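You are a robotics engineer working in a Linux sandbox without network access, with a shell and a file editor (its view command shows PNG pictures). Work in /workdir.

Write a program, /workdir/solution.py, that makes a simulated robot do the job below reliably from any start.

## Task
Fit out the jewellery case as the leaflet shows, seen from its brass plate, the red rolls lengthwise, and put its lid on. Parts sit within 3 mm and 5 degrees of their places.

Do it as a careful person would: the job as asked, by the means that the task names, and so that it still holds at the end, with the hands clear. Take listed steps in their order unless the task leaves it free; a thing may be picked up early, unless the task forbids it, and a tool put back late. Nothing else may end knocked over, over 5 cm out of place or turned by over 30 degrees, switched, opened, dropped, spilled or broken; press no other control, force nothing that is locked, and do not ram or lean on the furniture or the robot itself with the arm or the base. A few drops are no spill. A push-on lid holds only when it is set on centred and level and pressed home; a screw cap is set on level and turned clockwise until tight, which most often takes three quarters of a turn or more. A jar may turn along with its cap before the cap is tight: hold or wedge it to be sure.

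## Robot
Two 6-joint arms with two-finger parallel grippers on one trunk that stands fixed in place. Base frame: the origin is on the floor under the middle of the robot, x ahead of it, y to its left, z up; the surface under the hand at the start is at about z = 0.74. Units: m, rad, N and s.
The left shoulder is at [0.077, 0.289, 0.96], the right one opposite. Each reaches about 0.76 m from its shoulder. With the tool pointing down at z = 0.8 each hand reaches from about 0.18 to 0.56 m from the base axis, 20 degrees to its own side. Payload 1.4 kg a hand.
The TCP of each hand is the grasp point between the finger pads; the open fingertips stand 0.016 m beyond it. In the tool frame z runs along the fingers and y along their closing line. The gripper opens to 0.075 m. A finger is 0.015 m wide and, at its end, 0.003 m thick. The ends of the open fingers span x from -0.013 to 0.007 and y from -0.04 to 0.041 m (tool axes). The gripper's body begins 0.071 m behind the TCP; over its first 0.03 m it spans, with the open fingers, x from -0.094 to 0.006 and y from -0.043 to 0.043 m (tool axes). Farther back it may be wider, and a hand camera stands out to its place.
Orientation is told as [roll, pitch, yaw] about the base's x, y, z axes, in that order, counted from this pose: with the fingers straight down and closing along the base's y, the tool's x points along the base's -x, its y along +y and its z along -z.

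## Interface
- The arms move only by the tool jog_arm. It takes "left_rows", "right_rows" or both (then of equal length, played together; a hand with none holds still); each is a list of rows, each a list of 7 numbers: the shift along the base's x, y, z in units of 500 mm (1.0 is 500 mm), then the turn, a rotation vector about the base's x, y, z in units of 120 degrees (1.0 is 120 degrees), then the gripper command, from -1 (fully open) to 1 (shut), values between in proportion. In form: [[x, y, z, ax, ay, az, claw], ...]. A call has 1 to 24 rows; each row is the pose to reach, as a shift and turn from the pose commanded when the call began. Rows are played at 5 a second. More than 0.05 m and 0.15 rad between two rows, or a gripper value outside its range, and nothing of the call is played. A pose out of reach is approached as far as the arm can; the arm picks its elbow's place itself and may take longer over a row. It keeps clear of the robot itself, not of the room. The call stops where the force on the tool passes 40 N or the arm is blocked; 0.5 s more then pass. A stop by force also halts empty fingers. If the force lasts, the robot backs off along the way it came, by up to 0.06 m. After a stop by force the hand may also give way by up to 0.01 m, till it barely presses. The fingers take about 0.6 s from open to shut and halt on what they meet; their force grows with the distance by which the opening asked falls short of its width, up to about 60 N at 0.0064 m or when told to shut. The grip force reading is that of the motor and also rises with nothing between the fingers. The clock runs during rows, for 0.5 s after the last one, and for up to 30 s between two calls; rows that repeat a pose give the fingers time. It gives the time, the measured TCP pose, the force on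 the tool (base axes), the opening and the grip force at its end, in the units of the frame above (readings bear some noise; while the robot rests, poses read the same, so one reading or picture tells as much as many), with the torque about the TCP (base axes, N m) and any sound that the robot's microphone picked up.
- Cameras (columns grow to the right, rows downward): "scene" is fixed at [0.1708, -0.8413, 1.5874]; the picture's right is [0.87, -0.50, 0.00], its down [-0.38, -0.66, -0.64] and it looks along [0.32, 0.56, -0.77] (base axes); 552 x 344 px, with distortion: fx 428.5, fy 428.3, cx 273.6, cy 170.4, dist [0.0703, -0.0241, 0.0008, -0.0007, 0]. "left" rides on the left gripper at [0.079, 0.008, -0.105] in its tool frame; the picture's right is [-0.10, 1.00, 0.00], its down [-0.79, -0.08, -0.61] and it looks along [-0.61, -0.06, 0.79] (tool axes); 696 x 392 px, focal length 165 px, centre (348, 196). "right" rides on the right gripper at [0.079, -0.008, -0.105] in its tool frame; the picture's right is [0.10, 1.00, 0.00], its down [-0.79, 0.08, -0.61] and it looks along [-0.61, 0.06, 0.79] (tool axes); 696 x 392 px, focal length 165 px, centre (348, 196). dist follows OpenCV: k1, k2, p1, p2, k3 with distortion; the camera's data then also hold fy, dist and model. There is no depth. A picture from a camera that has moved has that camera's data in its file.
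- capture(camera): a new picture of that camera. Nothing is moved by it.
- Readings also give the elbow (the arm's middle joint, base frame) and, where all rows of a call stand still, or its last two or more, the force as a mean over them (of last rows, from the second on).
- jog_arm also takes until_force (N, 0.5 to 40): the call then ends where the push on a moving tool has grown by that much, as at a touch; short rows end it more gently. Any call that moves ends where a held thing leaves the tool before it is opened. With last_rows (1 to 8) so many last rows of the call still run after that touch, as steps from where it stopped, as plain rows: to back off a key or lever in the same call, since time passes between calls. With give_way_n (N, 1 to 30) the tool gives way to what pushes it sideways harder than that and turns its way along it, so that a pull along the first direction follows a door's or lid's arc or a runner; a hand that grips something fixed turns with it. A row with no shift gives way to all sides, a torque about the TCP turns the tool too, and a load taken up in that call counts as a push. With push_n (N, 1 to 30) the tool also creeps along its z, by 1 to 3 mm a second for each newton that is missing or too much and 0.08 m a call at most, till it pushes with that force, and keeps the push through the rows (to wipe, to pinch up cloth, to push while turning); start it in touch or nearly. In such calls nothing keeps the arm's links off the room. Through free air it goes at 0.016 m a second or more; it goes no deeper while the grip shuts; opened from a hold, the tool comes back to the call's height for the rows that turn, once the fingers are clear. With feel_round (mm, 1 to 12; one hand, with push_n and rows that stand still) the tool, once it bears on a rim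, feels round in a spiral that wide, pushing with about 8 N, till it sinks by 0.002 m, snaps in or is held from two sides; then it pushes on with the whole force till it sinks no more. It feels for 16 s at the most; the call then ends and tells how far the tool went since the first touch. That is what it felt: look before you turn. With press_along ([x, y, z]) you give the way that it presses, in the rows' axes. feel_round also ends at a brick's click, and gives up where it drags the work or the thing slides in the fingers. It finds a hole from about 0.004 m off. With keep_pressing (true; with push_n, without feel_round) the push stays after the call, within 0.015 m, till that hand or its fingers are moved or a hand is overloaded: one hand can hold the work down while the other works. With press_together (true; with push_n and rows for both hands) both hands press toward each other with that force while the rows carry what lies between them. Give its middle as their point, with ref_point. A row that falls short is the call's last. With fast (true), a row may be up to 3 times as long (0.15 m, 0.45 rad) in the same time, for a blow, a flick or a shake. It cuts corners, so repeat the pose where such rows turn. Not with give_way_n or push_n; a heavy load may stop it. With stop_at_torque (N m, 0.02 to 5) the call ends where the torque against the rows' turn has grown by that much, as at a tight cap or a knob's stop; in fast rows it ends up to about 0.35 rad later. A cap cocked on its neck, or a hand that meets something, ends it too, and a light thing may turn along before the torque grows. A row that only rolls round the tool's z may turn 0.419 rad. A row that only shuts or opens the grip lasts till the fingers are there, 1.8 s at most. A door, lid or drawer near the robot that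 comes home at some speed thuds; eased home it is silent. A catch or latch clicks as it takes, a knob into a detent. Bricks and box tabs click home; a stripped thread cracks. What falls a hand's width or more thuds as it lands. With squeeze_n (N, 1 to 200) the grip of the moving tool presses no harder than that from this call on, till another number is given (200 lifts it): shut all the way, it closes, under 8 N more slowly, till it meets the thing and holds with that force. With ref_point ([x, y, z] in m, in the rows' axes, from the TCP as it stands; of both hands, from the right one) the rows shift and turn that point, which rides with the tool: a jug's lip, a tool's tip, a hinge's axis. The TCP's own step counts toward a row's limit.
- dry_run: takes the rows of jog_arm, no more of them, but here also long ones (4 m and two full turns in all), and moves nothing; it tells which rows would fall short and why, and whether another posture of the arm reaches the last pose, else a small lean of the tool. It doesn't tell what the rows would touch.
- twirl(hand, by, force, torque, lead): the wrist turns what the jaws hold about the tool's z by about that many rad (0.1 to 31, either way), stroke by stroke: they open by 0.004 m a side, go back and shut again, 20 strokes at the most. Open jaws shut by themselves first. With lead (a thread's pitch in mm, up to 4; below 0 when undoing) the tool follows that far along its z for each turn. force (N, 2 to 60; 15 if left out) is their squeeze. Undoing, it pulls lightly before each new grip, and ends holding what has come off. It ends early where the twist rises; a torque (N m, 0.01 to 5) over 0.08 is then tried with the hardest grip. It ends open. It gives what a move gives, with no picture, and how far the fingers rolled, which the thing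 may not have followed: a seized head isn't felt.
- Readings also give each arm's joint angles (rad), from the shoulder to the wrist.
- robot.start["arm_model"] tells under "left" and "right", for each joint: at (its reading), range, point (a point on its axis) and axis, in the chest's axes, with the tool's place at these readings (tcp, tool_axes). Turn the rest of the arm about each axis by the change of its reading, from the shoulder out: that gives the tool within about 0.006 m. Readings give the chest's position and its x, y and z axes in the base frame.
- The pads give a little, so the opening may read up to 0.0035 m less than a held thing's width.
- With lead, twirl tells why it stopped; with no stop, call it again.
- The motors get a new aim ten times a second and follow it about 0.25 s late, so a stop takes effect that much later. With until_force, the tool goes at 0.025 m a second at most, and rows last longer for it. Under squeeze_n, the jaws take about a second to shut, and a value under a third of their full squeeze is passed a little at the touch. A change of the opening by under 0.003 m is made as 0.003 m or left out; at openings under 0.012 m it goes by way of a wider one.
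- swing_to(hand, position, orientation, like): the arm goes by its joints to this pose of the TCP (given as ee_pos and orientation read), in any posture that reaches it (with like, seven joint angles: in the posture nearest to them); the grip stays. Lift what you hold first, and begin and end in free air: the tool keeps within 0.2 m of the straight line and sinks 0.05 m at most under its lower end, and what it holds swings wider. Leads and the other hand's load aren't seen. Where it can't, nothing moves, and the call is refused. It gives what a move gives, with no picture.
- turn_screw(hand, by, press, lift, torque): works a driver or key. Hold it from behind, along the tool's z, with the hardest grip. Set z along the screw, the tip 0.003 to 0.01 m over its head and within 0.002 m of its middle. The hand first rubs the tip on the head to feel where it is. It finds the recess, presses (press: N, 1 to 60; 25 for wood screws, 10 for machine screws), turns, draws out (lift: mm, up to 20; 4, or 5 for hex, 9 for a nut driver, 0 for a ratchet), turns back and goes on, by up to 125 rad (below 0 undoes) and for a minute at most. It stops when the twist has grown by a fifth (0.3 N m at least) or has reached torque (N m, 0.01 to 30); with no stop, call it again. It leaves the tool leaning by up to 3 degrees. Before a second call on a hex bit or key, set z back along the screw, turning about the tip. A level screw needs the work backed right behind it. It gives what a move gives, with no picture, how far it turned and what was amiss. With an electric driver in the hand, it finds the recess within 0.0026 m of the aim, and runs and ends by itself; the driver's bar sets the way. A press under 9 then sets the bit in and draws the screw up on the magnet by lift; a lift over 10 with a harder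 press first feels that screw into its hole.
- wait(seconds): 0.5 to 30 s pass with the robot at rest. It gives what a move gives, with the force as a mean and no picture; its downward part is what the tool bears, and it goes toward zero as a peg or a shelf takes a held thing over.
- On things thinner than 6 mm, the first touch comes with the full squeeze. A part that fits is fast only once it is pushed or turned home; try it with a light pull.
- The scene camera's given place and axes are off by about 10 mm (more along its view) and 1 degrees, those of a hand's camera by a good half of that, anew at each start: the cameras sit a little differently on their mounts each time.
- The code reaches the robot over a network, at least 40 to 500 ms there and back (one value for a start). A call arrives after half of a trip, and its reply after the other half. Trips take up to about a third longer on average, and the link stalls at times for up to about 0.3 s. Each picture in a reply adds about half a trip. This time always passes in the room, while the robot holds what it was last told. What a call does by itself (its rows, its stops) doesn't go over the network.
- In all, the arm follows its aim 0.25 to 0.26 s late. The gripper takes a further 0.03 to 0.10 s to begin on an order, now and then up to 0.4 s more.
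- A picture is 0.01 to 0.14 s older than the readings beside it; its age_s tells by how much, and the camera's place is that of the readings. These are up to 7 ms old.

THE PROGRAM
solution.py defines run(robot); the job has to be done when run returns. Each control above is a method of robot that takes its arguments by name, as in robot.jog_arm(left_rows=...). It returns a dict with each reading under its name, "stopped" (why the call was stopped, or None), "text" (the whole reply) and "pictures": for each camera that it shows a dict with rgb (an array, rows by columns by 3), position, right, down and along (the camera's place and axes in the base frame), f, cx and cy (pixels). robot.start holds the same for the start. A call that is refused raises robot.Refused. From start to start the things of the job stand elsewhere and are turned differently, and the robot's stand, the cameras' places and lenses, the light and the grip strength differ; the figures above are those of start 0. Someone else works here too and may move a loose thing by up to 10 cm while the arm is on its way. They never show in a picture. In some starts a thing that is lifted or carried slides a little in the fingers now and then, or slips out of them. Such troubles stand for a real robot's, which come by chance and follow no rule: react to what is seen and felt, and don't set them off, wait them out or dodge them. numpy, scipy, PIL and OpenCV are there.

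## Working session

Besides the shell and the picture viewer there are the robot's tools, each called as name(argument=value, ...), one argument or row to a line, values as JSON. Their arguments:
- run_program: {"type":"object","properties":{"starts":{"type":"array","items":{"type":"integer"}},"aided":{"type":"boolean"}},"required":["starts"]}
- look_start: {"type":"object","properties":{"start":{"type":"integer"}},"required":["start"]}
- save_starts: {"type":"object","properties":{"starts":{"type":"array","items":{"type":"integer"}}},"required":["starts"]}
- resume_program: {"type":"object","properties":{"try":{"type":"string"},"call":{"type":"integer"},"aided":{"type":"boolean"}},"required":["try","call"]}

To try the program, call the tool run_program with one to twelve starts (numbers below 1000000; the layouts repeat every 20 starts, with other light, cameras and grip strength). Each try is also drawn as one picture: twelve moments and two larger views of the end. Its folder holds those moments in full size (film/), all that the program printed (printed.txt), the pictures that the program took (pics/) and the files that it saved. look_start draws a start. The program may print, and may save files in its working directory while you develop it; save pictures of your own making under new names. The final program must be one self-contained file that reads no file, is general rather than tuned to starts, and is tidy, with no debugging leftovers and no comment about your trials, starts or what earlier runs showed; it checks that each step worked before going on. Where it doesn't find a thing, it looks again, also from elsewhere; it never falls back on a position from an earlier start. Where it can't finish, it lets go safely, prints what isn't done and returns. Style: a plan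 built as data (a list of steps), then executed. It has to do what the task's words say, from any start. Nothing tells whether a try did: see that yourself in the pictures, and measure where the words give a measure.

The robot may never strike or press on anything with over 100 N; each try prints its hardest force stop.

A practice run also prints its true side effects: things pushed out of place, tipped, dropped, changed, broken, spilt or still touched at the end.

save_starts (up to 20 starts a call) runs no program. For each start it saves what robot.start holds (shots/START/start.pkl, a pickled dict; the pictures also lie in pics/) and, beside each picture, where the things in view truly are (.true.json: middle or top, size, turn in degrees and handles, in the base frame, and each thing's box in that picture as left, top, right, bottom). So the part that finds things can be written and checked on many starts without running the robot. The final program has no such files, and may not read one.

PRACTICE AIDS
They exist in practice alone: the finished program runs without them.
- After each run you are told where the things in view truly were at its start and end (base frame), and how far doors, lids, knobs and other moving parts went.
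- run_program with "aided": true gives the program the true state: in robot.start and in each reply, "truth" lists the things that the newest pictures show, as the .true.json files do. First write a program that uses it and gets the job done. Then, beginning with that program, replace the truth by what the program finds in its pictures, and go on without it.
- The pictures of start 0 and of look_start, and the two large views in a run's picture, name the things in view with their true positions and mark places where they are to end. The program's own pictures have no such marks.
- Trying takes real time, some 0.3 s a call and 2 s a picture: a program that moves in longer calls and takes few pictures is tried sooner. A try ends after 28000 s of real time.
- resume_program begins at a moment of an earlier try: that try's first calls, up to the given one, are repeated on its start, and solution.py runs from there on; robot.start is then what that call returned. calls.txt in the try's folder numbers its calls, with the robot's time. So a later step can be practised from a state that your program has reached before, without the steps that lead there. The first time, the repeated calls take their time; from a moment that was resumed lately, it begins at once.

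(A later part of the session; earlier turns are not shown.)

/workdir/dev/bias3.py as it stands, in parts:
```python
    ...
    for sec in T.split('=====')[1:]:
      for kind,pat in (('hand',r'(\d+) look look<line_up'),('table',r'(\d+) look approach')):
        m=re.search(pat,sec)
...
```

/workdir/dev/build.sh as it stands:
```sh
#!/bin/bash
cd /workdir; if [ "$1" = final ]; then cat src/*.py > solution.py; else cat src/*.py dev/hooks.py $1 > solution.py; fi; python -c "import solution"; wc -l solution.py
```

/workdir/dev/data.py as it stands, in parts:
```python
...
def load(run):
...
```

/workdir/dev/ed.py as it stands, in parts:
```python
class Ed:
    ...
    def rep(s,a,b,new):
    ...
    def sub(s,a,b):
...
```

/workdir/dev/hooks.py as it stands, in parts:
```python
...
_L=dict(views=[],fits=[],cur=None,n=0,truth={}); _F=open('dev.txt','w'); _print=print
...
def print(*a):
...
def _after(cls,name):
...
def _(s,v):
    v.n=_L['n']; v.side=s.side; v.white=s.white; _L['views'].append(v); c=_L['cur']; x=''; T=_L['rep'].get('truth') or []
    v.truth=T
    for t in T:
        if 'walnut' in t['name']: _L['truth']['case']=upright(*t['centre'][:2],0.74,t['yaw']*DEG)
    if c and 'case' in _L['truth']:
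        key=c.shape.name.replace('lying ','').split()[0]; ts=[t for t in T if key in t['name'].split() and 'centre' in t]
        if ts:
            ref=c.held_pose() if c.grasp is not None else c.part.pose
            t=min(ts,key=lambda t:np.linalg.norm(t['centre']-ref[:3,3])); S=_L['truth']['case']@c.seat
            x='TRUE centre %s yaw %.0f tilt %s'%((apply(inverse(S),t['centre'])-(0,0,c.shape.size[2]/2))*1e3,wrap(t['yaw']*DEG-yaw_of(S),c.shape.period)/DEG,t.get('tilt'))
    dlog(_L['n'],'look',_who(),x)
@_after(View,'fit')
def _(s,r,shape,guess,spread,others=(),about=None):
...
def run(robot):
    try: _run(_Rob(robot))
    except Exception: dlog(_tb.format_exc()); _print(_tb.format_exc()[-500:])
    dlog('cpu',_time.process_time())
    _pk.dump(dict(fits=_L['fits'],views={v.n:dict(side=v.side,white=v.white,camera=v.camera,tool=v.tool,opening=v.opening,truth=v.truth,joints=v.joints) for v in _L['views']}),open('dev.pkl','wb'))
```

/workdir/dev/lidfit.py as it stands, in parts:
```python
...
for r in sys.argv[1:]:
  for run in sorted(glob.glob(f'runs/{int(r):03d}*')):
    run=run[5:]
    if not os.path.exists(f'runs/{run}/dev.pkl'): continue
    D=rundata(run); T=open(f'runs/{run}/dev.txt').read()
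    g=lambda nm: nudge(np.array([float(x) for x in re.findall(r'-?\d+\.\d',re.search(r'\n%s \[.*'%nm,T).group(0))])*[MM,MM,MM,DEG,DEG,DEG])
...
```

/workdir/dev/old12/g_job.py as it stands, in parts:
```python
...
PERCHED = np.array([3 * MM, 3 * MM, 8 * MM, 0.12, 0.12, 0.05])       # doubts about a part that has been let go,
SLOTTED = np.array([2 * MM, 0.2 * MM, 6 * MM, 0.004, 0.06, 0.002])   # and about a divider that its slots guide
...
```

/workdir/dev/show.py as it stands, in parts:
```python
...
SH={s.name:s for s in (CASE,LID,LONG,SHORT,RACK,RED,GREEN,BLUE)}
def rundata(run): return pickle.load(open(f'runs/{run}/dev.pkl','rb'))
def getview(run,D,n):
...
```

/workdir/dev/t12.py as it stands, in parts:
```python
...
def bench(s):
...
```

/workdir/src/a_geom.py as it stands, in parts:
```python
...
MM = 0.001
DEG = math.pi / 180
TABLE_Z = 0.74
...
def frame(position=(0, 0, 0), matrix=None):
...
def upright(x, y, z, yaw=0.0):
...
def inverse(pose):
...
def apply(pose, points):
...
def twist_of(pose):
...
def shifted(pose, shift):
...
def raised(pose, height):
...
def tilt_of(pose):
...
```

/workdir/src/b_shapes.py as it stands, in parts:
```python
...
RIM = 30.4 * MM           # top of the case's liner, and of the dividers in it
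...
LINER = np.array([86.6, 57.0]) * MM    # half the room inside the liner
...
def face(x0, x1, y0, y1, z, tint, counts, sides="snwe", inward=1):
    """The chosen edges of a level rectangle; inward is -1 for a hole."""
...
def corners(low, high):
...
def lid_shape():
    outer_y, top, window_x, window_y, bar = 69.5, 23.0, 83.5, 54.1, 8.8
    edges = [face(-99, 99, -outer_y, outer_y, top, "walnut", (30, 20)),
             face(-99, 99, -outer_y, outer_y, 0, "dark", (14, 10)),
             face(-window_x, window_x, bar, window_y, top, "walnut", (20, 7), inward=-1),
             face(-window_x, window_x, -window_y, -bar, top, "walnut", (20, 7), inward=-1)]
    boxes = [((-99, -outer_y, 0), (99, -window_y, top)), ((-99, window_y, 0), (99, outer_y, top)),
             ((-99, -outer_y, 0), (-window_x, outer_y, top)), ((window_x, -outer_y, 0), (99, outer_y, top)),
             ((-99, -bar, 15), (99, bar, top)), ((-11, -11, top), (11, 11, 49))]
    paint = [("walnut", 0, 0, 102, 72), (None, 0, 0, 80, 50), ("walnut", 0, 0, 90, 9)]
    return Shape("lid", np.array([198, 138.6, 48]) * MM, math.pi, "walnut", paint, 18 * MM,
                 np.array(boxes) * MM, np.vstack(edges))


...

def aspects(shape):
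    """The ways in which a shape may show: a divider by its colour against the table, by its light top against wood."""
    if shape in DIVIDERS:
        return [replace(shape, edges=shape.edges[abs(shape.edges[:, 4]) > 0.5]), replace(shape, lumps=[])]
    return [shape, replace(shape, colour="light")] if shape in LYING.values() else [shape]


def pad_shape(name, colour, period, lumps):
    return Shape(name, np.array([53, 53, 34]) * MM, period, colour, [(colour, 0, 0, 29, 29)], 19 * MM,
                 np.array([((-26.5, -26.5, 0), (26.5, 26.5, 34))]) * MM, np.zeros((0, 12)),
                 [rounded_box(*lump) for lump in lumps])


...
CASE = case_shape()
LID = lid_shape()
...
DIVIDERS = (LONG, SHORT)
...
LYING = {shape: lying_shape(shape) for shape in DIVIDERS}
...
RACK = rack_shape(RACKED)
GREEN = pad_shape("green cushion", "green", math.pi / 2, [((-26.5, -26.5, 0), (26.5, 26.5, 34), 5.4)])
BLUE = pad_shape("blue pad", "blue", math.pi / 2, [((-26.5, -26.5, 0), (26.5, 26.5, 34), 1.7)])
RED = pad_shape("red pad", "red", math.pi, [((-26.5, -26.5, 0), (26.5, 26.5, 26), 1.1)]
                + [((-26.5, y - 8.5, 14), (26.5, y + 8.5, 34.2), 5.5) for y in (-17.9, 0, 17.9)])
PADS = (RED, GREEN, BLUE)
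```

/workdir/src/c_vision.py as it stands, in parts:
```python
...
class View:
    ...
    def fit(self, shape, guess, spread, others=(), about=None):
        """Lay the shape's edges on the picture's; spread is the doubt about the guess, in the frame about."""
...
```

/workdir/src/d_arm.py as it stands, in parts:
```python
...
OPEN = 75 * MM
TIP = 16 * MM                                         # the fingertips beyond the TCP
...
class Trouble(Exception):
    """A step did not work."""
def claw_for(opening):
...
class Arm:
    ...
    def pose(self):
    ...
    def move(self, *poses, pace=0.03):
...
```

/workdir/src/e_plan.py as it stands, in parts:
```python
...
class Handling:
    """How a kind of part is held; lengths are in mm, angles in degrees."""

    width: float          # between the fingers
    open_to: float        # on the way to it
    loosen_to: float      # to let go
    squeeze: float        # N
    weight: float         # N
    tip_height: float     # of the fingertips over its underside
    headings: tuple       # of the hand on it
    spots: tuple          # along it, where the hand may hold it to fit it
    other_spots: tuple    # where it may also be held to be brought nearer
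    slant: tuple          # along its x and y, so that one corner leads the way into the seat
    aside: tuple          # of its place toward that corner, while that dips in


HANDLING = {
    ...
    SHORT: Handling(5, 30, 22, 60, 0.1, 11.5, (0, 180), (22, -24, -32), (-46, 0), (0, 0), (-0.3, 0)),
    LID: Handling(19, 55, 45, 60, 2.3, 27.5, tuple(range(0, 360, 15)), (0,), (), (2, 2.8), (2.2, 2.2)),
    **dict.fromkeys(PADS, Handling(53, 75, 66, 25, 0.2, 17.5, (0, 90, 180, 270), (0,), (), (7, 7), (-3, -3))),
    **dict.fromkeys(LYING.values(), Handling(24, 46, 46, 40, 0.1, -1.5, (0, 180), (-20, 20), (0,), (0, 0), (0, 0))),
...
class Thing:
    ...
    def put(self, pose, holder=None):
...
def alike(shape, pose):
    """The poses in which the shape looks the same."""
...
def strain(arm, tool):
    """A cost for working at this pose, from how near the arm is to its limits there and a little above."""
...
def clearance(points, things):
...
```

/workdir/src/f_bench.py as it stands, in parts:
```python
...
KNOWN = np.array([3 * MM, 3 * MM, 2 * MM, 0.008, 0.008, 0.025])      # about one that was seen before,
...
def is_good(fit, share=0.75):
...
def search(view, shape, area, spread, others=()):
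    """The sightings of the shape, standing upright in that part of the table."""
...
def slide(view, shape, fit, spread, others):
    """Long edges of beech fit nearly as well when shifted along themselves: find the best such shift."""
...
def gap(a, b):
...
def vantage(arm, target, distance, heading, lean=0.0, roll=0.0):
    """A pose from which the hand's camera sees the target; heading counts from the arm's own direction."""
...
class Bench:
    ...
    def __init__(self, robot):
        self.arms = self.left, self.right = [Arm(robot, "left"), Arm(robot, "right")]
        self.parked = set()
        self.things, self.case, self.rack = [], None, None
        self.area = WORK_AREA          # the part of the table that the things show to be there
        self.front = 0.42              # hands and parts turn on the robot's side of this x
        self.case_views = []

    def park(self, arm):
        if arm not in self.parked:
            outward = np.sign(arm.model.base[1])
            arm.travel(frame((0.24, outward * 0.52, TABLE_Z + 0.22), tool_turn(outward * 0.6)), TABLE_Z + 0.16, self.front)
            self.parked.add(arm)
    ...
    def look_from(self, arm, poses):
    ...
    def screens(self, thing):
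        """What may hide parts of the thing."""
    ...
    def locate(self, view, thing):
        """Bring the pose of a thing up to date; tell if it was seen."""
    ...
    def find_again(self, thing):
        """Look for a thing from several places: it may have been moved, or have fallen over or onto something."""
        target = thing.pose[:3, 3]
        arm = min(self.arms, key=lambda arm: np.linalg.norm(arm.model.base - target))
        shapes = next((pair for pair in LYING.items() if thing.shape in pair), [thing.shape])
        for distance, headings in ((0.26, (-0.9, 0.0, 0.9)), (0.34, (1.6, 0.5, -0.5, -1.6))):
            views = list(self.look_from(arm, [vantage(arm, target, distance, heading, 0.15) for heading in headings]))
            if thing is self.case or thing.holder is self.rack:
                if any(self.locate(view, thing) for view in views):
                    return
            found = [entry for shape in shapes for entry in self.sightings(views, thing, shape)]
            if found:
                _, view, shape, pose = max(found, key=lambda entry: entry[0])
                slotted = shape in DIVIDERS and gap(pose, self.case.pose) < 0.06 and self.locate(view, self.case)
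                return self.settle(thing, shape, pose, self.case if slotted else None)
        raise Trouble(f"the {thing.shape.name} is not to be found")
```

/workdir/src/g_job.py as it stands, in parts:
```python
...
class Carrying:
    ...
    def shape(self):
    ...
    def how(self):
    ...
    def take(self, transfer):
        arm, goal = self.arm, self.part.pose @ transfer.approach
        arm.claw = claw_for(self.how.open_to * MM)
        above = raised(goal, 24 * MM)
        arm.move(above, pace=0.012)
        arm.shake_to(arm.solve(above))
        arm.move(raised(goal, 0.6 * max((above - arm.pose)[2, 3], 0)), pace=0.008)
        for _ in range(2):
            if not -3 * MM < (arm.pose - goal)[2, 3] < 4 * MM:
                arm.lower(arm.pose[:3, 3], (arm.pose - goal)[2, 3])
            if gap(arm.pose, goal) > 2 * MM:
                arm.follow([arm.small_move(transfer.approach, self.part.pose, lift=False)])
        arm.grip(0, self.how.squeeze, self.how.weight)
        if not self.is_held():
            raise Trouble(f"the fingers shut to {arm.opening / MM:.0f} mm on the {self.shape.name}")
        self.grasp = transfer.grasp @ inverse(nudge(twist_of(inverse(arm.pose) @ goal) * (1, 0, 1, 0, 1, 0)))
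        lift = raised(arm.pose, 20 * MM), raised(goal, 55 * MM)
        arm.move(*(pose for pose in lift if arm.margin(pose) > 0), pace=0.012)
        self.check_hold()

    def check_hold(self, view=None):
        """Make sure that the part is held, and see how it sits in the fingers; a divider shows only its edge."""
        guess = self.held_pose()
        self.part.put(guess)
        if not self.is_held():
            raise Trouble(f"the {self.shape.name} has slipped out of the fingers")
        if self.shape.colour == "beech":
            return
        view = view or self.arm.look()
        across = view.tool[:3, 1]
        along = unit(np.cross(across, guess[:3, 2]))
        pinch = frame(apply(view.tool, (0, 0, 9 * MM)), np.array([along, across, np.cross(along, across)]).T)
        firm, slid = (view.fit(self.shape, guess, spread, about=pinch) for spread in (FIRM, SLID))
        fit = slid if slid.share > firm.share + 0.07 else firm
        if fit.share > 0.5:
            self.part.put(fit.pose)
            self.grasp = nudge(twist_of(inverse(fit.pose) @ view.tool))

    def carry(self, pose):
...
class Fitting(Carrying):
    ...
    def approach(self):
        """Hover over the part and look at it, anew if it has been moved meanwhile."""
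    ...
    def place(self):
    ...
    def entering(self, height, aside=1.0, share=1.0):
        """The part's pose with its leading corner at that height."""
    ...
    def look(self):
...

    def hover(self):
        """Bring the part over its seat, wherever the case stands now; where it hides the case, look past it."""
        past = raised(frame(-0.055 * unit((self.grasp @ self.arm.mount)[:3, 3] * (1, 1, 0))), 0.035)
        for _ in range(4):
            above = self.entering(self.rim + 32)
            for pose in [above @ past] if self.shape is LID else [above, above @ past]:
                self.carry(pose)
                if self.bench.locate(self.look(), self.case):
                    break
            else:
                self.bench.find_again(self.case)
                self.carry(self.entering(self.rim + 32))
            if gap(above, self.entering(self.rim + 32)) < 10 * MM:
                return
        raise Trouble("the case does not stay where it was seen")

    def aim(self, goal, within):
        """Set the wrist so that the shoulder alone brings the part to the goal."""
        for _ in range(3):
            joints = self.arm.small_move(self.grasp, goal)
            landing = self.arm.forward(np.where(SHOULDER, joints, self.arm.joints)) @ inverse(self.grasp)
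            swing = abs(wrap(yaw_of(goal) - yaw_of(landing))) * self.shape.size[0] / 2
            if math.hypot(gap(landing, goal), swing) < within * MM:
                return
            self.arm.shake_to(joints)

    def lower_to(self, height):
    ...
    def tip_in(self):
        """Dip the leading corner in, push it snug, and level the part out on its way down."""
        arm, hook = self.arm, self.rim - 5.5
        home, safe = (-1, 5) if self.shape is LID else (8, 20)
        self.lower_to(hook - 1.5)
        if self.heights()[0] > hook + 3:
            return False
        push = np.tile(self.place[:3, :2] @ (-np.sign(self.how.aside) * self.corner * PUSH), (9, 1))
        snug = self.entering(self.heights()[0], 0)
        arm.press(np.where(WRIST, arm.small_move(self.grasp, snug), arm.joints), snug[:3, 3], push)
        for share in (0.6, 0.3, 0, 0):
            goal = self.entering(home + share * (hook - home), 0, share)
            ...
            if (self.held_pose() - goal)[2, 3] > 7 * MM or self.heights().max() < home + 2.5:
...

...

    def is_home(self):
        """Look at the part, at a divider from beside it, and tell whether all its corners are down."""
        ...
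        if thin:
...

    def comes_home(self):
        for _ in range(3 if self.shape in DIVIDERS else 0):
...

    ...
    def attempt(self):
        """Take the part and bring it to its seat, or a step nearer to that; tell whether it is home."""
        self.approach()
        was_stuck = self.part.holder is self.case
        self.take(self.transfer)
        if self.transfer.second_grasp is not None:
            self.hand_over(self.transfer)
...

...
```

View /workdir/v/a.png

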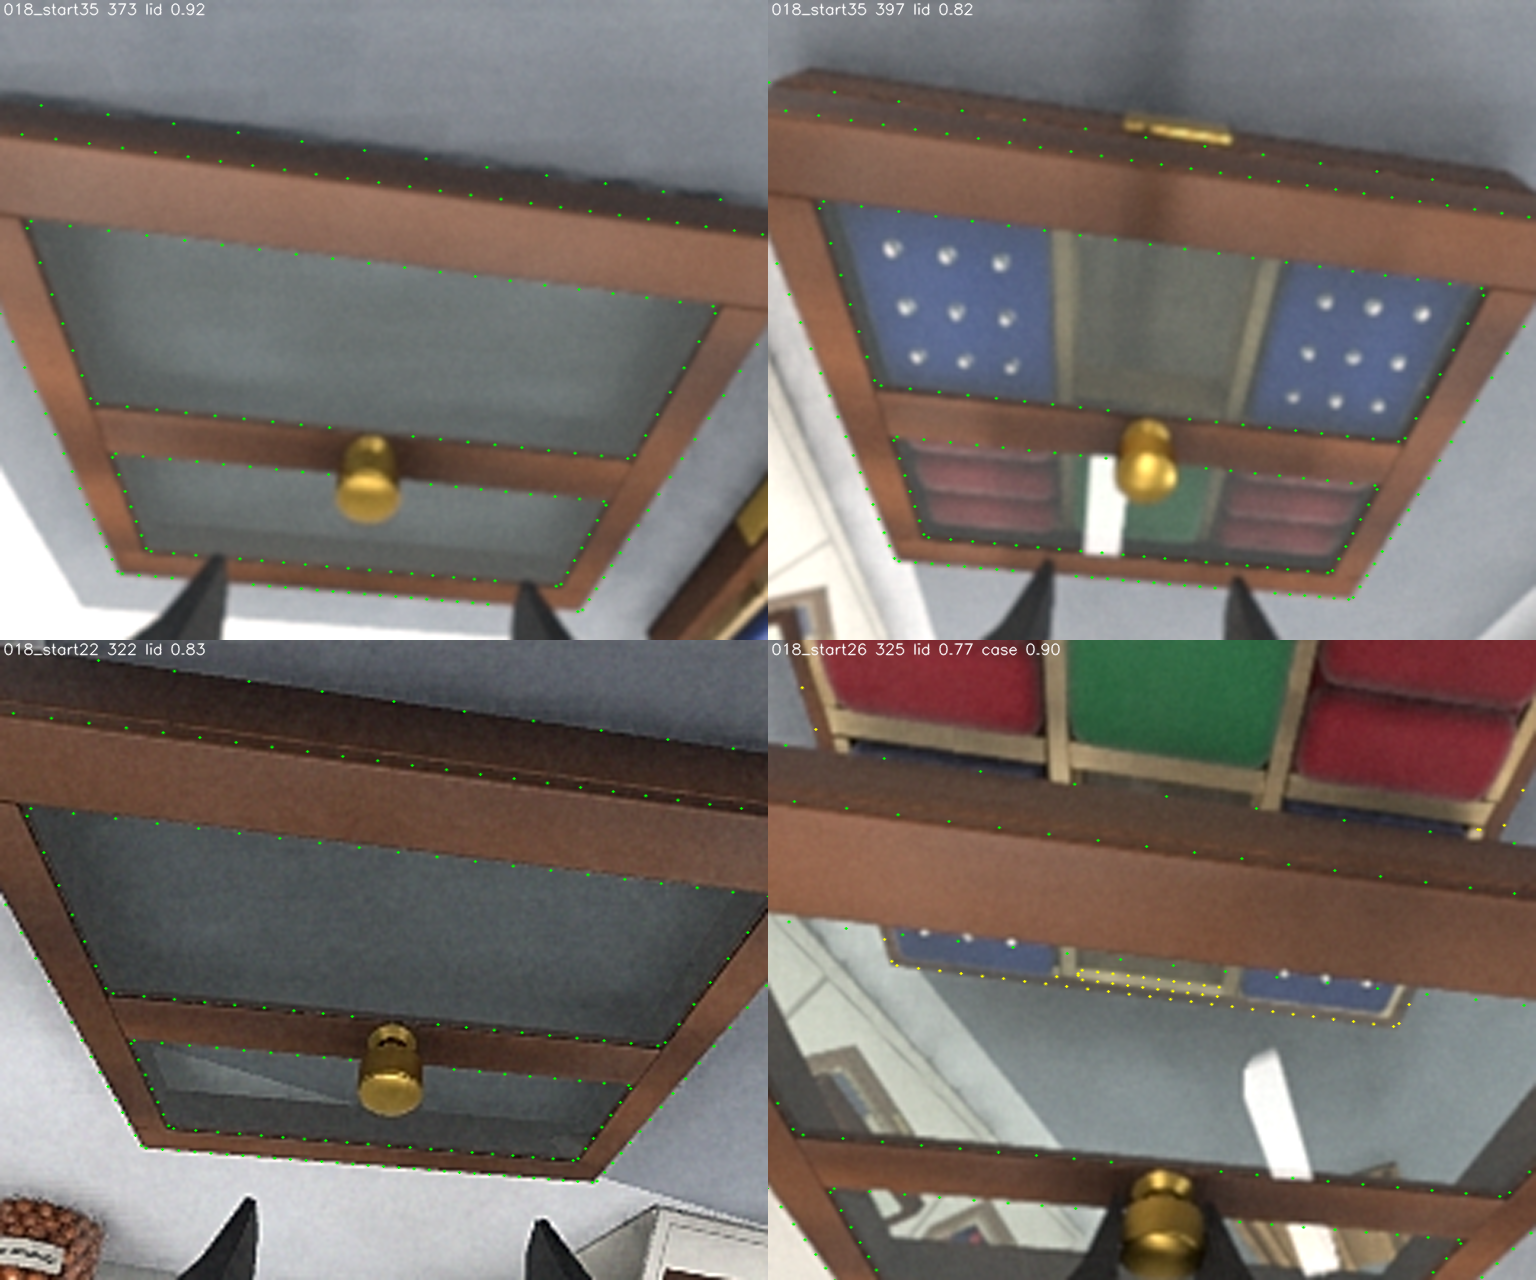

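```bash
cd /workdir; cat > dev/lidfit2.py <<'E'
from show import *
import re
np.set_printoptions(suppress=True,precision=2,linewidth=200)
def lid(p):
    ox,oy,top,wx,wy,bar,bx,by,bz=p
    edges=[face(-ox,ox,-oy,oy,top,"walnut",(30,20)),face(-bx,bx,-by,by,bz,"dark",(14,10)),face(-wx,wx,bar,wy,top,"walnut",(20,7),inward=-1),face(-wx,wx,-wy,-bar,top,"walnut",(20,7),inward=-1)]
    b=LID.boxes.copy(); b[:5,1,2]=top*MM; b[5,0,2]=top*MM
    return replace(LID,edges=np.vstack(edges),boxes=b)
P=[(99,69.5,t,83.5,54.1,8.8,99,69.5,0) for t in (23,25,26,27)]
R={}
for r in sys.argv[1:]:
  for run in sorted(glob.glob(f'runs/{int(r):03d}*')):
    run=run[5:]
    if not os.path.exists(f'runs/{run}/dev.pkl'): continue
    D=rundata(run); T=open(f'runs/{run}/dev.txt').read()
    if '===== lid' not in T: continue
    T=T.split('===== lid')[1]
    for kind in ('approach','check_hold<take','look<line_up','is_home'):
        m=re.search(r'(\d+) look '+kind,T)
        if not m: continue
        n=int(m.group(1)); v=getview(run,D,n); f0=max((f for f in D['fits'] if f['n']==n and f['name']=='lid'),key=lambda f:f['share'])
        for p in P:
            f=v.fit(lid(p),f0['pose']@frame((0,0,(23-p[2])*MM)),KNOWN,f0['others'])
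            R.setdefault((kind,p),[]).append([f.share,f.count,f.pose[2,3]*1e3-740,tilt_of(f.pose)/DEG])
for k,v in sorted(R.items()): print(k,len(v),np.mean(v,0),np.std(v,0))
E
time python dev/lidfit2.py 15 18
```

```text
('approach', (99, 69.5, 23, 83.5, 54.1, 8.8, 99, 69.5, 0)) 14 [  0.91 183.14   3.67   0.39] [ 0.06 16.21  0.94  0.26]
('approach', (99, 69.5, 25, 83.5, 54.1, 8.8, 99, 69.5, 0)) 14 [  0.91 184.     1.6    0.37] [ 0.04 15.12  0.97  0.26]
('approach', (99, 69.5, 26, 83.5, 54.1, 8.8, 99, 69.5, 0)) 14 [  0.89 180.     0.6    0.41] [ 0.05 13.91  0.96  0.27]
('approach', (99, 69.5, 27, 83.5, 54.1, 8.8, 99, 69.5, 0)) 14 [  0.89 178.64  -0.4    0.4 ] [ 0.04 13.02  0.95  0.27]
('check_hold<take', (99, 69.5, 23, 83.5, 54.1, 8.8, 99, 69.5, 0)) 14 [  0.8  152.57  56.59   0.59] [ 0.07 15.54  3.01  0.33]
('check_hold<take', (99, 69.5, 25, 83.5, 54.1, 8.8, 99, 69.5, 0)) 14 [  0.81 155.    54.49   0.66] [ 0.06 14.36  3.05  0.41]
('check_hold<take', (99, 69.5, 26, 83.5, 54.1, 8.8, 99, 69.5, 0)) 14 [  0.78 149.43  53.46   0.7 ] [ 0.06 13.71  3.04  0.45]
('check_hold<take', (99, 69.5, 27, 83.5, 54.1, 8.8, 99, 69.5, 0)) 14 [  0.75 145.21  52.54   0.64] [ 0.05 12.55  3.01  0.37]
('is_home', (99, 69.5, 23, 83.5, 54.1, 8.8, 99, 69.5, 0)) 14 [  0.85 175.5   26.28   0.43] [ 0.05 11.06  0.43  0.25]
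('is_home', (99, 69.5, 25, 83.5, 54.1, 8.8, 99, 69.5, 0)) 14 [  0.85 175.36  24.3    0.43] [ 0.04 11.38  0.45  0.23]
('is_home', (99, 69.5, 26, 83.5, 54.1, 8.8, 99, 69.5, 0)) 14 [  0.86 175.71  23.29   0.43] [0.05 9.56 0.44 0.23]
('is_home', (99, 69.5, 27, 83.5, 54.1, 8.8, 99, 69.5, 0)) 14 [  0.89 176.43  22.28   0.42] [0.05 9.41 0.44 0.22]
('look<line_up', (99, 69.5, 23, 83.5, 54.1, 8.8, 99, 69.5, 0)) 14 [  0.79 150.57  48.39   4.92] [ 0.08 16.29  3.18  1.74]
('look<line_up', (99, 69.5, 25, 83.5, 54.1, 8.8, 99, 69.5, 0)) 14 [  0.79 151.79  46.38   4.98] [ 0.08 16.9   3.16  1.79]
('look<line_up', (99, 69.5, 26, 83.5, 54.1, 8.8, 99, 69.5, 0)) 14 [  0.77 147.29  45.37   5.03] [ 0.07 15.61  3.16  1.81]
('look<line_up', (99, 69.5, 27, 83.5, 54.1, 8.8, 99, 69.5, 0)) 14 [  0.77 147.71  44.39   4.98] [ 0.07 16.02  3.16  1.8 ]
real	0m4.629s
user	0m8.808s
sys	0m0.080s
```

```bash
cd /workdir; python dev/show.py wide 18_22 332 336 18_35 408 18_32 279
```

```text
(no output)
```

View /workdir/v/a.png

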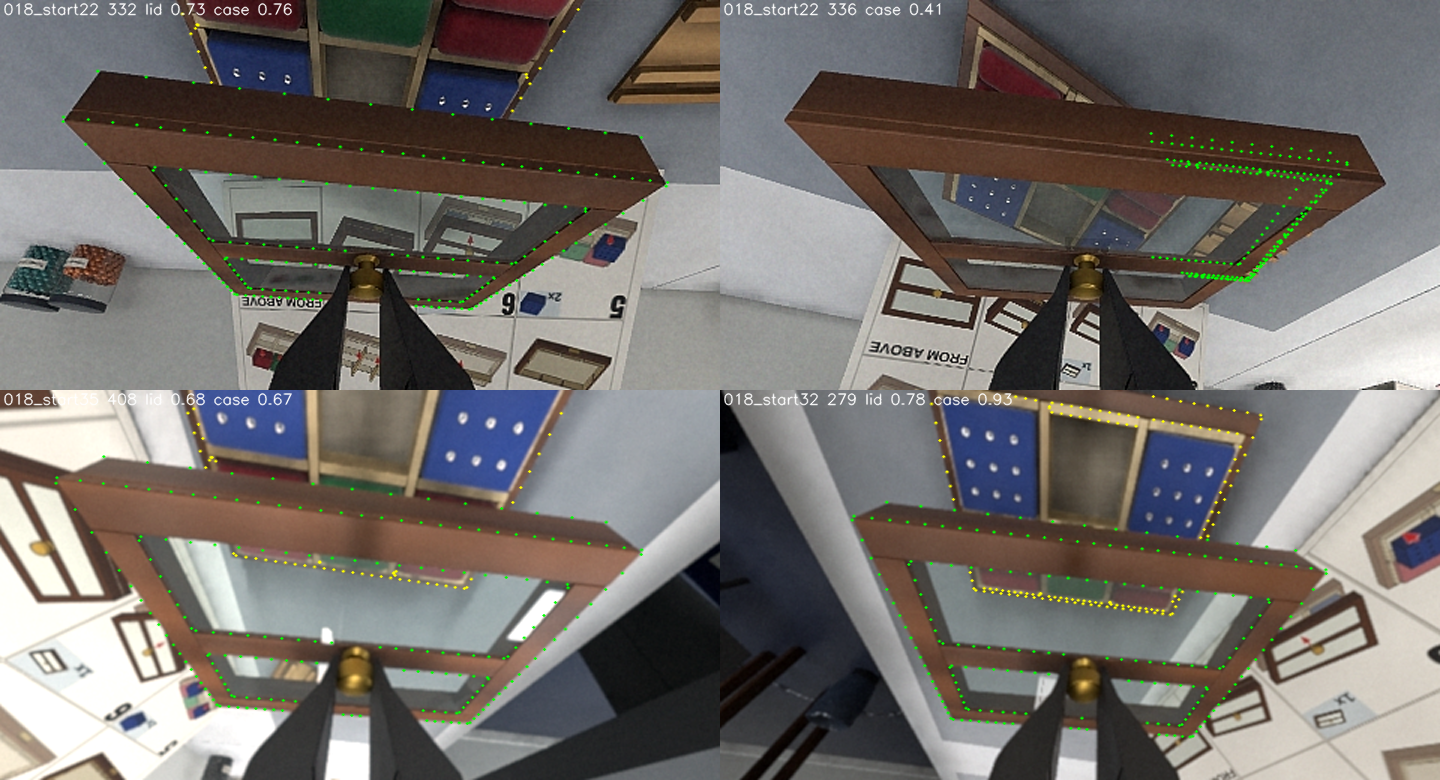

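```bash
cd /workdir; cat > dev/moved.py <<'E'
from show import *
import re,json
for run in sorted(glob.glob('runs/0[01]*')):
    run=run[5:]
    if not os.path.exists(f'runs/{run}/dev.pkl') or int(run[:3])<8: continue
    try: D=rundata(run)
    except Exception: continue
    if 'views' not in D or not isinstance(D['views'],dict): continue
    last={}; out=[]; lastn={}
    for n in sorted(D['views']):
        T=D['views'][n].get('truth') or []
        for nm in {t['name'] for t in T if 'centre' in t}:
            cs=[np.array(t['centre']) for t in T if t['name']==nm and 'centre' in t]
            if nm in last and len(cs)==len(last[nm]):
                for c in cs:
                    d=min(last[nm],key=lambda p:np.linalg.norm(p-c))
                    if .025<np.linalg.norm(d-c)<.12 and abs(d[2]-c[2])<.001 and c[2]<.766 and not('divider' in nm and 'rack' not in nm) and (len(cs)==2 or 'pad' not in nm): out.append('%s@%d-%d %.0f'%(nm.split()[0],lastn[nm],n,np.linalg.norm(d-c)*1e3))
            if len(cs)>=len(last.get(nm,[])): last[nm]=cs; lastn[nm]=n
    if out: print(run,out)
g=[]
for s in range(20):
    T=json.load(open(glob.glob(f'shots/{s}/pics/*scene*.true.json')[0])); T=T if isinstance(T,list) else T['things']
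    c=[t for t in T if 'walnut' in t['name']][0]; l=[t for t in T if t['name']=='leaflet'][0]
    P=apply(inverse(upright(*l['centre'][:2],0,l['yaw']*DEG))@upright(*c['centre'][:2],0,c['yaw']*DEG),corners((-.099,-.07,0),(.099,.07,0)))
    g.append(round((abs(P[:,1]).min()-l['size'][1]/2)*1e3))
print(g)
E
python dev/moved.py
```

```text
009_start14 ['red@169-171 68']
010_start5 ['glazed@359-368 94']
015_start1 ['blue@391-393 62']
015_start14 ['red@212-214 91']
016_start16 ['green@29-33 66']
016_start2 ['divider@34-55 62']
018_start28 ['red@237-239 79']
018_start32 ['blue@215-217 78']
018_start33 ['blue@246-248 66']Traceback (most recent call last):
  File "/workdir/dev/moved.py", line 23, in <module>
    c=[t for t in T if 'walnut' in t['name']][0]; l=[t for t in T if t['name']=='leaflet'][0]
                                                    ~~~~~~~~~~~~~~~~~~~~~~~~~~~~~~~~~~~~~~^^^
IndexError: list index out of range
```

```bash
cd /workdir; cat > dev/t20.py <<'E'
from show import *
import json
g=[]
for s in range(20):
    T=[]
    for f in glob.glob(f'shots/{s}/pics/*.true.json'):
        t=json.load(open(f)); T+=t if isinstance(t,list) else t['things']
    c=[t for t in T if 'walnut' in t['name']]; l=[t for t in T if t['name']=='leaflet']
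    if not c or not l: g.append(None); continue
    c,l=c[0],l[0]
    P=apply(inverse(upright(*l['centre'][:2],0,l['yaw']*DEG))@upright(*c['centre'][:2],0,c['yaw']*DEG),corners((-.099,-.07,0),(.099,.07,0)))
    g.append(round((abs(P[:,1]).min()-l['size'][1]/2)*1e3))
print(g)
E
python dev/t20.py
```

```text
[None, None, 28, 116, 45, None, 28, None, None, 76, None, None, None, None, 151, None, None, None, None, None]
```

```bash
cd /workdir/dev; python - <<'E'
from ed import Ed
with Ed('src/b_shapes.py') as e:
    e.sub("outer_y, top, window_x, window_y, bar = 69.5, 23.0, 83.5, 54.1, 8.8","outer_y, top, window_x, window_y, bar = 69.5, 26.0, 83.5, 54.1, 8.8")
    e.sub("((-99, -bar, 15), (99, bar, top))","((-99, -bar, 20), (99, bar, top))")
    e.sub("[((-26.5, -26.5, 0), (26.5, 26.5, 34), 5.4)]","[((-25.7, -25.7, 0), (25.7, 25.7, 33.5), 5.4)]")
    e.sub("[((-26.5, -26.5, 0), (26.5, 26.5, 34), 1.7)]","[((-25.7, -25.7, 0), (25.7, 25.7, 33.5), 1.7)]")
    e.sub("[((-26.5, -26.5, 0), (26.5, 26.5, 26), 1.1)]","[((-25.8, -25.8, 0), (25.8, 25.8, 25.5), 1.1)]")
    e.sub("[((-26.5, y - 8.5, 14), (26.5, y + 8.5, 34.2), 5.5) for y in (-17.9, 0, 17.9)]","[((-25.8, y - 8.3, 14), (25.8, y + 8.3, 33.7), 5.5) for y in (-17.4, 0, 17.4)]")
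with Ed('src/e_plan.py') as e:
    e.sub("2.3, 27.5, tuple","2.3, 30.5, tuple")
    e.sub("(7, 7), (-3, -3))","(7, 7), (-3.5, -3.5))")
with Ed('src/f_bench.py') as e:
    e.sub("""            views = list(self.look_from(arm, [vantage(arm, target, distance, heading, 0.15) for heading in headings]))
            if thing is self.case or thing.holder is self.rack:
                if any(self.locate(view, thing) for view in views):
                    return
""","""            views = []
            for view in self.look_from(arm, [vantage(arm, target, distance, heading, 0.15) for heading in headings]):
                if (thing is self.case or thing.holder is self.rack) and self.locate(view, thing):
                    return
                views.append(view)
""")
with Ed('src/g_job.py') as e:
    e.sub("""        arm, goal = self.arm, self.part.pose @ transfer.approach
        arm.claw""","""        arm, planned = self.arm, self.part.pose @ transfer.approach
        tips = corners((-6 * MM, -30 * MM, TIP), (7 * MM, 30 * MM, TIP))
        sunk = self.shape in PADS and clearance(apply(planned, tips), [self.bench.case]) < 4 * MM
        goal = raised(planned, sunk * (TABLE_Z + RIM + 4 * MM - apply(planned, tips)[:, 2].min()))
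        arm.claw""")
    e.sub("twist_of(inverse(arm.pose) @ goal) * (1, 0, 1, 0, 1, 0)","twist_of(inverse(arm.pose) @ planned) * (1, 0, 1, 0, 1, 0)")
    e.sub("        self.part.put(guess)\n","        self.part.put(guess, self.arm)\n")
    e.sub("""            self.part.put(fit.pose)
            self.grasp""","""            self.part.put(fit.pose, self.arm)
            self.grasp""")
    e.rep("    def hover(self):","    def aim(self",'''    def peephole(self, view):
        """A pose of the part near the one in this view, from which the camera sees much of the case past it."""
        held, steps = self.part.pose, np.arange(-90, 91, 30) * MM

        def worth(shift):
            count = len(view.edges(CASE, shifted(self.case.pose, -shift), [(held, self.shape.boxes)])[0])
            return min(count, 170) - 0.7 * np.linalg.norm(shift) / MM - 5 * strain(self.arm, shifted(view.tool, shift))

        return shifted(held, max(np.array(list(itertools.product(steps[:-1], steps, steps[4:]))), key=worth))

    def hover(self):
        """Bring the part over its seat, wherever the case stands now; where it hides the case, look past it."""
        for _ in range(4):
            above = self.entering(self.rim + 32)
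            self.carry(above)
            view = self.look()
            if self.shape is LID or not self.bench.locate(view, self.case):
                self.carry(self.peephole(view))
                if not self.bench.locate(self.look(), self.case):
                    self.bench.find_again(self.case)
                self.carry(self.entering(self.rim + 32))
            if gap(above, self.entering(self.rim + 32)) < 10 * MM:
                return
        raise Trouble("the case does not stay where it was seen")

''')
    e.sub("home, safe = (-1, 5) if self.shape is LID else (8, 20)\n        self.lower_to(hook - 1.5)","home, safe = (-2, 5.5) if self.shape is LID else (8, 20)\n        self.lower_to(hook - 3.5)")
s=open('/workdir/dev/hooks.py').read()
s=s.replace("_L['views'].append(v); c=","c=").replace("    v.truth=T\n","    _L['views'].append((v.n,dict(side=v.side,white=v.white,camera=v.camera,tool=v.tool,opening=v.opening,truth=T,joints=v.joints)))\n")
s=s.replace("views={v.n:dict(side=v.side,white=v.white,camera=v.camera,tool=v.tool,opening=v.opening,truth=v.truth,joints=v.joints) for v in _L['views']}","views=dict(_L['views'])")
s=s.replace("@_after(View,'fit')","""@_after(Arm,'situate')
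def _(s,r,v):
    if hasattr(v,'n'): dict(_L['views'])[v.n].update(camera=v.camera,tool=v.tool)
@_after(View,'fit')""")
open('/workdir/dev/hooks.py','w').write(s)
E
cat ed.py
```

```text
class Ed:
    def __init__(s,p): s.p='/workdir/'+p; s.s=open(s.p).read()
    def __enter__(s): return s
    def __exit__(s,t,*a):
        if t is None: open(s.p,'w').write(s.s)
    def rep(s,a,b,new):
        i=s.s.index(a); j=s.s.index(b,i) if b else len(s.s); s.s=s.s[:i]+new+s.s[j:]
    def sub(s,a,b):
        assert a in s.s,a
        s.s=s.s.replace(a,b)
```

```bash
cd /workdir/dev; python - <<'E'
from ed import Ed
with Ed('src/g_job.py') as e:
    e.rep("        tips = corners((-6 * MM","        arm.claw = claw_for(self.how.open_to * MM)\n        above","""        tips = apply(inverse(self.bench.case.pose) @ planned, corners((-7 * MM, -30 * MM, TIP), (7 * MM, 30 * MM, TIP)))
        in_cell = self.shape in PADS and (abs(tips.mean(0)[:2]) < LINER).all()
        goal = raised(planned, max(RIM + 4 * MM - tips[:, 2].min(), 0)) if in_cell else planned
""")
    e.rep("    def is_home(self):","    def comes_home",'''    def misfit(self, pose):
        """How far, at this pose, the worst corner of the part's underside is over its seat or beside it."""
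        base = corners((-0.5, -0.5, 0), (0.5, 0.5, 0)) * self.shape.size
        return min(np.linalg.norm((apply(inverse(self.place) @ turned, base) - base) * (0.5, 0.5, 1), axis=1).max()
                   for turned in alike(self.shape, pose))

    def is_home(self):
        """Look at the part, at a divider from beside it, and tell whether all its corners are down."""
        arm, thin = self.arm, self.shape in DIVIDERS
        if thin:
            arm.claw = claw_for(OPEN)
            arm.move(max((shifted(arm.pose, side * self.place[:3, 1]) for side in (-0.08, 0.08)), key=arm.margin))
        view = arm.look()
        if self.shape is not LID:
            self.bench.locate(view, self.case)
        shape, others, spread = aspects(self.shape)[-1], self.bench.screens(self.part), SLOTTED if thin else PERCHED
        fit = view.fit(shape, self.place, np.minimum(spread, KNOWN), others)
        if thin or not is_good(fit, 0.85):
            fits = [view.fit(shape, raised(self.place, height * MM), spread, others) for height in (0, 6, 14, 24)]
            fit = slide(view, shape, max(fits + [fit], key=weight_of), spread, others)
        if fit.share > 0.6 and self.misfit(fit.pose) < 6 * MM:
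            self.part.put(self.place, self.case)
            return True
        if not is_good(fit):
            raise Trouble(f"the {shape.name} is not seen at its place")
        print(f"Not yet home: the {shape.name} is {self.misfit(fit.pose) / MM:.0f} mm off its seat")
        self.part.put(fit.pose, self.case if thin else None)
        return False

''')
E
cd ..; cat > dev/homes.py <<'E'
from show import *
import re
np.set_printoptions(suppress=True,precision=1,linewidth=200)
R={}
for r in sys.argv[1:]:
  for run in sorted(glob.glob(f'runs/{int(r):03d}*')):
    run=run[5:]
    if not os.path.exists(f'runs/{run}/dev.pkl'): continue
    D=rundata(run); T=open(f'runs/{run}/dev.txt').read()
    for m in re.finditer(r'(\d+) look is_home\S* TRUE centre \[(.*)\] yaw (\S+) tilt (\S+)',T):
        n=int(m.group(1)); tr=np.array(m.group(2).split(),float)
        F=[f for f in D['fits'] if f['n']==n and f['name']!='case']
        if not F: continue
        v=getview(run,D,n); place=F[0]['guess']; sh=SH[F[0]['name']]; shape=aspects(sh)[-1]; others=F[0]['others']; thin=sh in DIVIDERS; spread=SLOTTED if thin else PERCHED
        fit=f0=v.fit(shape,place,np.minimum(spread,KNOWN),others)
        if thin or not is_good(fit,.85):
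            fits=[v.fit(shape,raised(place,h*MM),spread,others) for h in (0,6,14,24)]
            fit=slide(v,shape,max(fits+[fit],key=weight_of),spread,others)
        base=corners((-0.5,-0.5,0),(0.5,0.5,0))*sh.size; d=(apply(inverse(place)@fit.pose,base)-base)*1e3
        home=abs(tr[2])<1.6 and float(m.group(4))<2
        row=[d[:,2].max(),d[:,2].min(),np.hypot(*d.mean(0)[:2]),np.linalg.norm(d*(.5,.5,1),axis=1).max(),fit.share*100,fit.count,f0.share*100]
        if home: R.setdefault(sh.name,[]).append(row)
        if (not home and (not thin or row[0]<9)) or home and row[3]>4.5: print(run,n,sh.name,tr,m.group(4),np.array(row))
for k,v in R.items(): print(k,len(v),'min',np.min(v,0),'max',np.max(v,0))
E
bash dev/build.sh; head -5 dev/lib.py; python dev/homes.py 15 17 18
```

```text
1844 solution.py
import sys,glob,pickle,time,os
sys.path.insert(0,'/workdir/dev'); os.chdir('/workdir')
from data import *
from base import rpy
for _f in sorted(glob.glob('/workdir/src/*.py')): exec(compile(open(_f).read(),_f,'exec'))
015_start1 363 red pad [ 0.1 -0.2  0.7] 0 [ 4.1  4.1  3.9  4.6 92.  92.  92. ]
015_start14 255 red pad [ 1.2 -0.6  0.7] 0 [ 4.5  4.4  1.3  4.5 98.  98.  98. ]
015_start14 282 red pad [-0.3 -0.6  0.7] 0 [ 4.4  4.3  4.3  4.9 93.9 93.  93.9]
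015_start3 231 green cushion [-0.5  0.   0.7] 0 [ 4.8  4.6  3.9  5.2 95.2 59.  95.2]
015_start3 258 red pad [ 0.2 -0.3  0.7] 0 [  4.6   4.4   1.6   4.7 100.  100.  100. ]
015_start9 259 red pad [ 0.2 -0.3  0.7] 0 [ 5.2  5.1  4.5  5.7 94.  94.  94. ]
018_start22 272 blue pad [-1.4  0.9  0.7] 0 [ 4.2  4.1  4.2  4.7 93.1 54.  93.1]
018_start23 183 green cushion [-6.5 -9.6 24.7] 0 [19.6 18.6  9.  20.1 95.5 64.  48.6]
018_start23 404 green cushion [ 1.1 -1.4 11.7] 31 [15.3  3.9  5.7 15.5 53.2 33.  50. ]
018_start26 208 green cushion [ 0.  -0.4  0.7] 0 [ 4.2  4.1  3.5  4.6 96.8 60.  96.8]
018_start26 235 red pad [-1.5 -0.5  0.7] 0 [ 6.4  1.3  3.9  6.8 85.9 85.  79.6]
018_start26 260 red pad [1.  0.6 0.7] 0 [ 4.2  4.1  3.7  4.6 94.8 92.  94.8]
018_start32 163 green cushion [-0.6  0.5  0.7] 0 [ 3.8  3.8  5.2  4.7 94.7 54.  94.7]
018_start32 215 red pad [-0.8  0.4  0.7] 0 [ 4.2  4.1  3.6  4.6 92.  92.  92. ]
018_start37 184 green cushion [0.4 0.2 0.7] 0 [ 4.5  4.5  5.7  5.3 98.3 58.  98.3]
018_start37 210 red pad [-1.7 -0.2  0.7] 0 [ 4.3  4.2  3.4  4.7 91.  91.  91. ]
long divider 17 min [-0.2 -1.   0.1  0.2 97.4 73.  97.4] max [  1.    0.7   1.1   1.  100.  100.  100. ]
short divider 31 min [-0.5 -0.7  0.   0.2 94.1 52.  92.6] max [  1.5   1.2   1.4   1.5 100.   68.  100. ]
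green cushion 14 min [ 1.7  1.7  1.9  2.  88.3 48.  88.3] max [ 4.8  4.6  5.7  5.3 98.3 60.  98.3]
red pad 28 min [-1.6 -1.7  0.9  1.9 85.9 76.  79.6] max [  6.4   5.1   4.5   6.8 100.  100.  100. ]
blue pad 28 min [-0.2 -0.5  0.7  0.8 89.5 51.  89.5] max [ 4.2  4.1  4.2  4.7 98.4 60.  98.4]
lid 16 min [  0.1  -3.    0.7   0.7  78.2 163.   77.3] max [  4.    0.9   3.2   4.2  95.6 195.   95.6]
```

```bash
cd /workdir/dev; python - <<'E'
from ed import Ed
with Ed('src/b_shapes.py') as e:
    e.rep("def aspects(shape):","def pad_shape",'''def aspects(shape):
    """The ways in which a shape may show: first against the table, last against wood."""
    if shape in DIVIDERS:
        return [replace(shape, edges=shape.edges[abs(shape.edges[:, 4]) > 0.5]), replace(shape, lumps=[])]
    if shape is LID:
        return [shape, replace(shape, edges=shape.edges[shape.edges[:, 2] > 0])]
    return [shape, replace(shape, colour="light")] if shape in LYING.values() else [shape]


''')
with Ed('src/e_plan.py') as e:
    e.sub("""    aside: tuple          # of its place toward that corner, while that dips in
""","""    aside: tuple          # of its place toward that corner, while that dips in
    slack: float = 4.5    # by which it may seem to be off its seat when it is home
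""")
    e.sub("(7, 7), (-3.5, -3.5))","(7, 7), (-3.5, -3.5), 9)")
with Ed('src/g_job.py') as e:
    e.sub("self.misfit(fit.pose) < 6 * MM","self.misfit(fit.pose) < self.how.slack * MM")
    e.sub("""        self.approach()
        was_stuck""","""        self.approach()
        if self.misfit(self.part.pose) < self.how.slack * MM and self.is_home():
            return True
        was_stuck""")
E
cd ..; bash dev/build.sh; python dev/homes.py 15 18 | grep lid; grep -h -B1 -A3 "is_home.*TRUE" /dev/null; for f in runs/0{10,12,13,14,15,18}*/dev.txt; do awk '/===== lid/,0' $f | grep "is_home.*TRUE" | grep -v "0.6\] yaw -\?0 tilt 0" | sed "s|^|$f |"; done 2>/dev/null | head
```

```text
1849 solution.py
lid 16 min [  0.1  -2.9   0.7   0.6  83.3 159.   83.3] max [  3.7   0.6   3.1   3.8  97.5 196.   97.5]
runs/010_start8/dev.txt 503 look standing_out<is_home TRUE centre [-1.   0.1  1.6] yaw 0 tilt 0
runs/010_start8/dev.txt 540 look standing_out<is_home TRUE centre [-0.   0.   1.6] yaw 1 tilt 0
```

```bash
cd /workdir/dev; python - <<'E'
from ed import Ed
with Ed('src/e_plan.py') as e:
    e.sub("slack: float = 4.5 ","slack: float = 5.5 ")
E
cd ..; bash dev/build.sh; python -c "import ast;ast.parse(open('solution.py').read())"; cat > dev/t21.py <<'E'
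from show import *
import re
for run in ['018_start22','018_start37','018_start20','018_start35','018_start32']:
    D=rundata(run); T=open(f'runs/{run}/dev.txt').read().split('===== lid')[1]
    n=int(re.search(r'(\d+) look look<line_up',T).group(1)); v=getview(run,D,n)
    held=[f for f in D['fits'] if f['n']==n][0]['pose']; case=[f for f in D['fits'] if f['n']<n and f['name']=='case' and f['share']>.85][-1]['pose']; case=raised(case,-.019)
    steps=np.arange(-90,91,30)*MM; t=time.time()
    cnt=lambda s:len(v.edges(CASE,shifted(case,-s),[(held,LID.boxes)])[0])
    S=sorted(np.array(list(itertools.product(steps[:-1],steps,steps[4:]))),key=lambda s:-(min(cnt(s),170)-.7*np.linalg.norm(s)/MM))
    print(run,[(s*1e3,cnt(s)) for s in S[:3]],cnt(np.zeros(3)),time.time()-t)
E
python dev/t21.py
```

```text
1849 solution.py
018_start22 [(array([ 0.,  0., 30.]), 196), (array([-30.,   0.,  30.]), 213), (array([  0., -30.,  30.]), 196)] 253 0.11027240753173828
018_start37 [(array([-60.,   0.,  30.]), 174), (array([-30.,  30.,  30.]), 157), (array([-60.,  30.,  30.]), 198)] 166 0.10951733589172363
018_start20 [(array([-30.,   0.,  30.]), 186), (array([ 0., 30., 30.]), 204), (array([ 0.,  0., 30.]), 158)] 247 0.11217164993286133
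018_start35 [(array([ 0.,  0., 30.]), 304), (array([-30.,   0.,  30.]), 302), (array([ 0., 30., 30.]), 215)] 205 0.11406421661376953
018_start32 [(array([ 0.,  0., 30.]), 316), (array([-30.,   0.,  30.]), 312), (array([  0., -30.,  30.]), 310)] 144 0.11266803741455078
```

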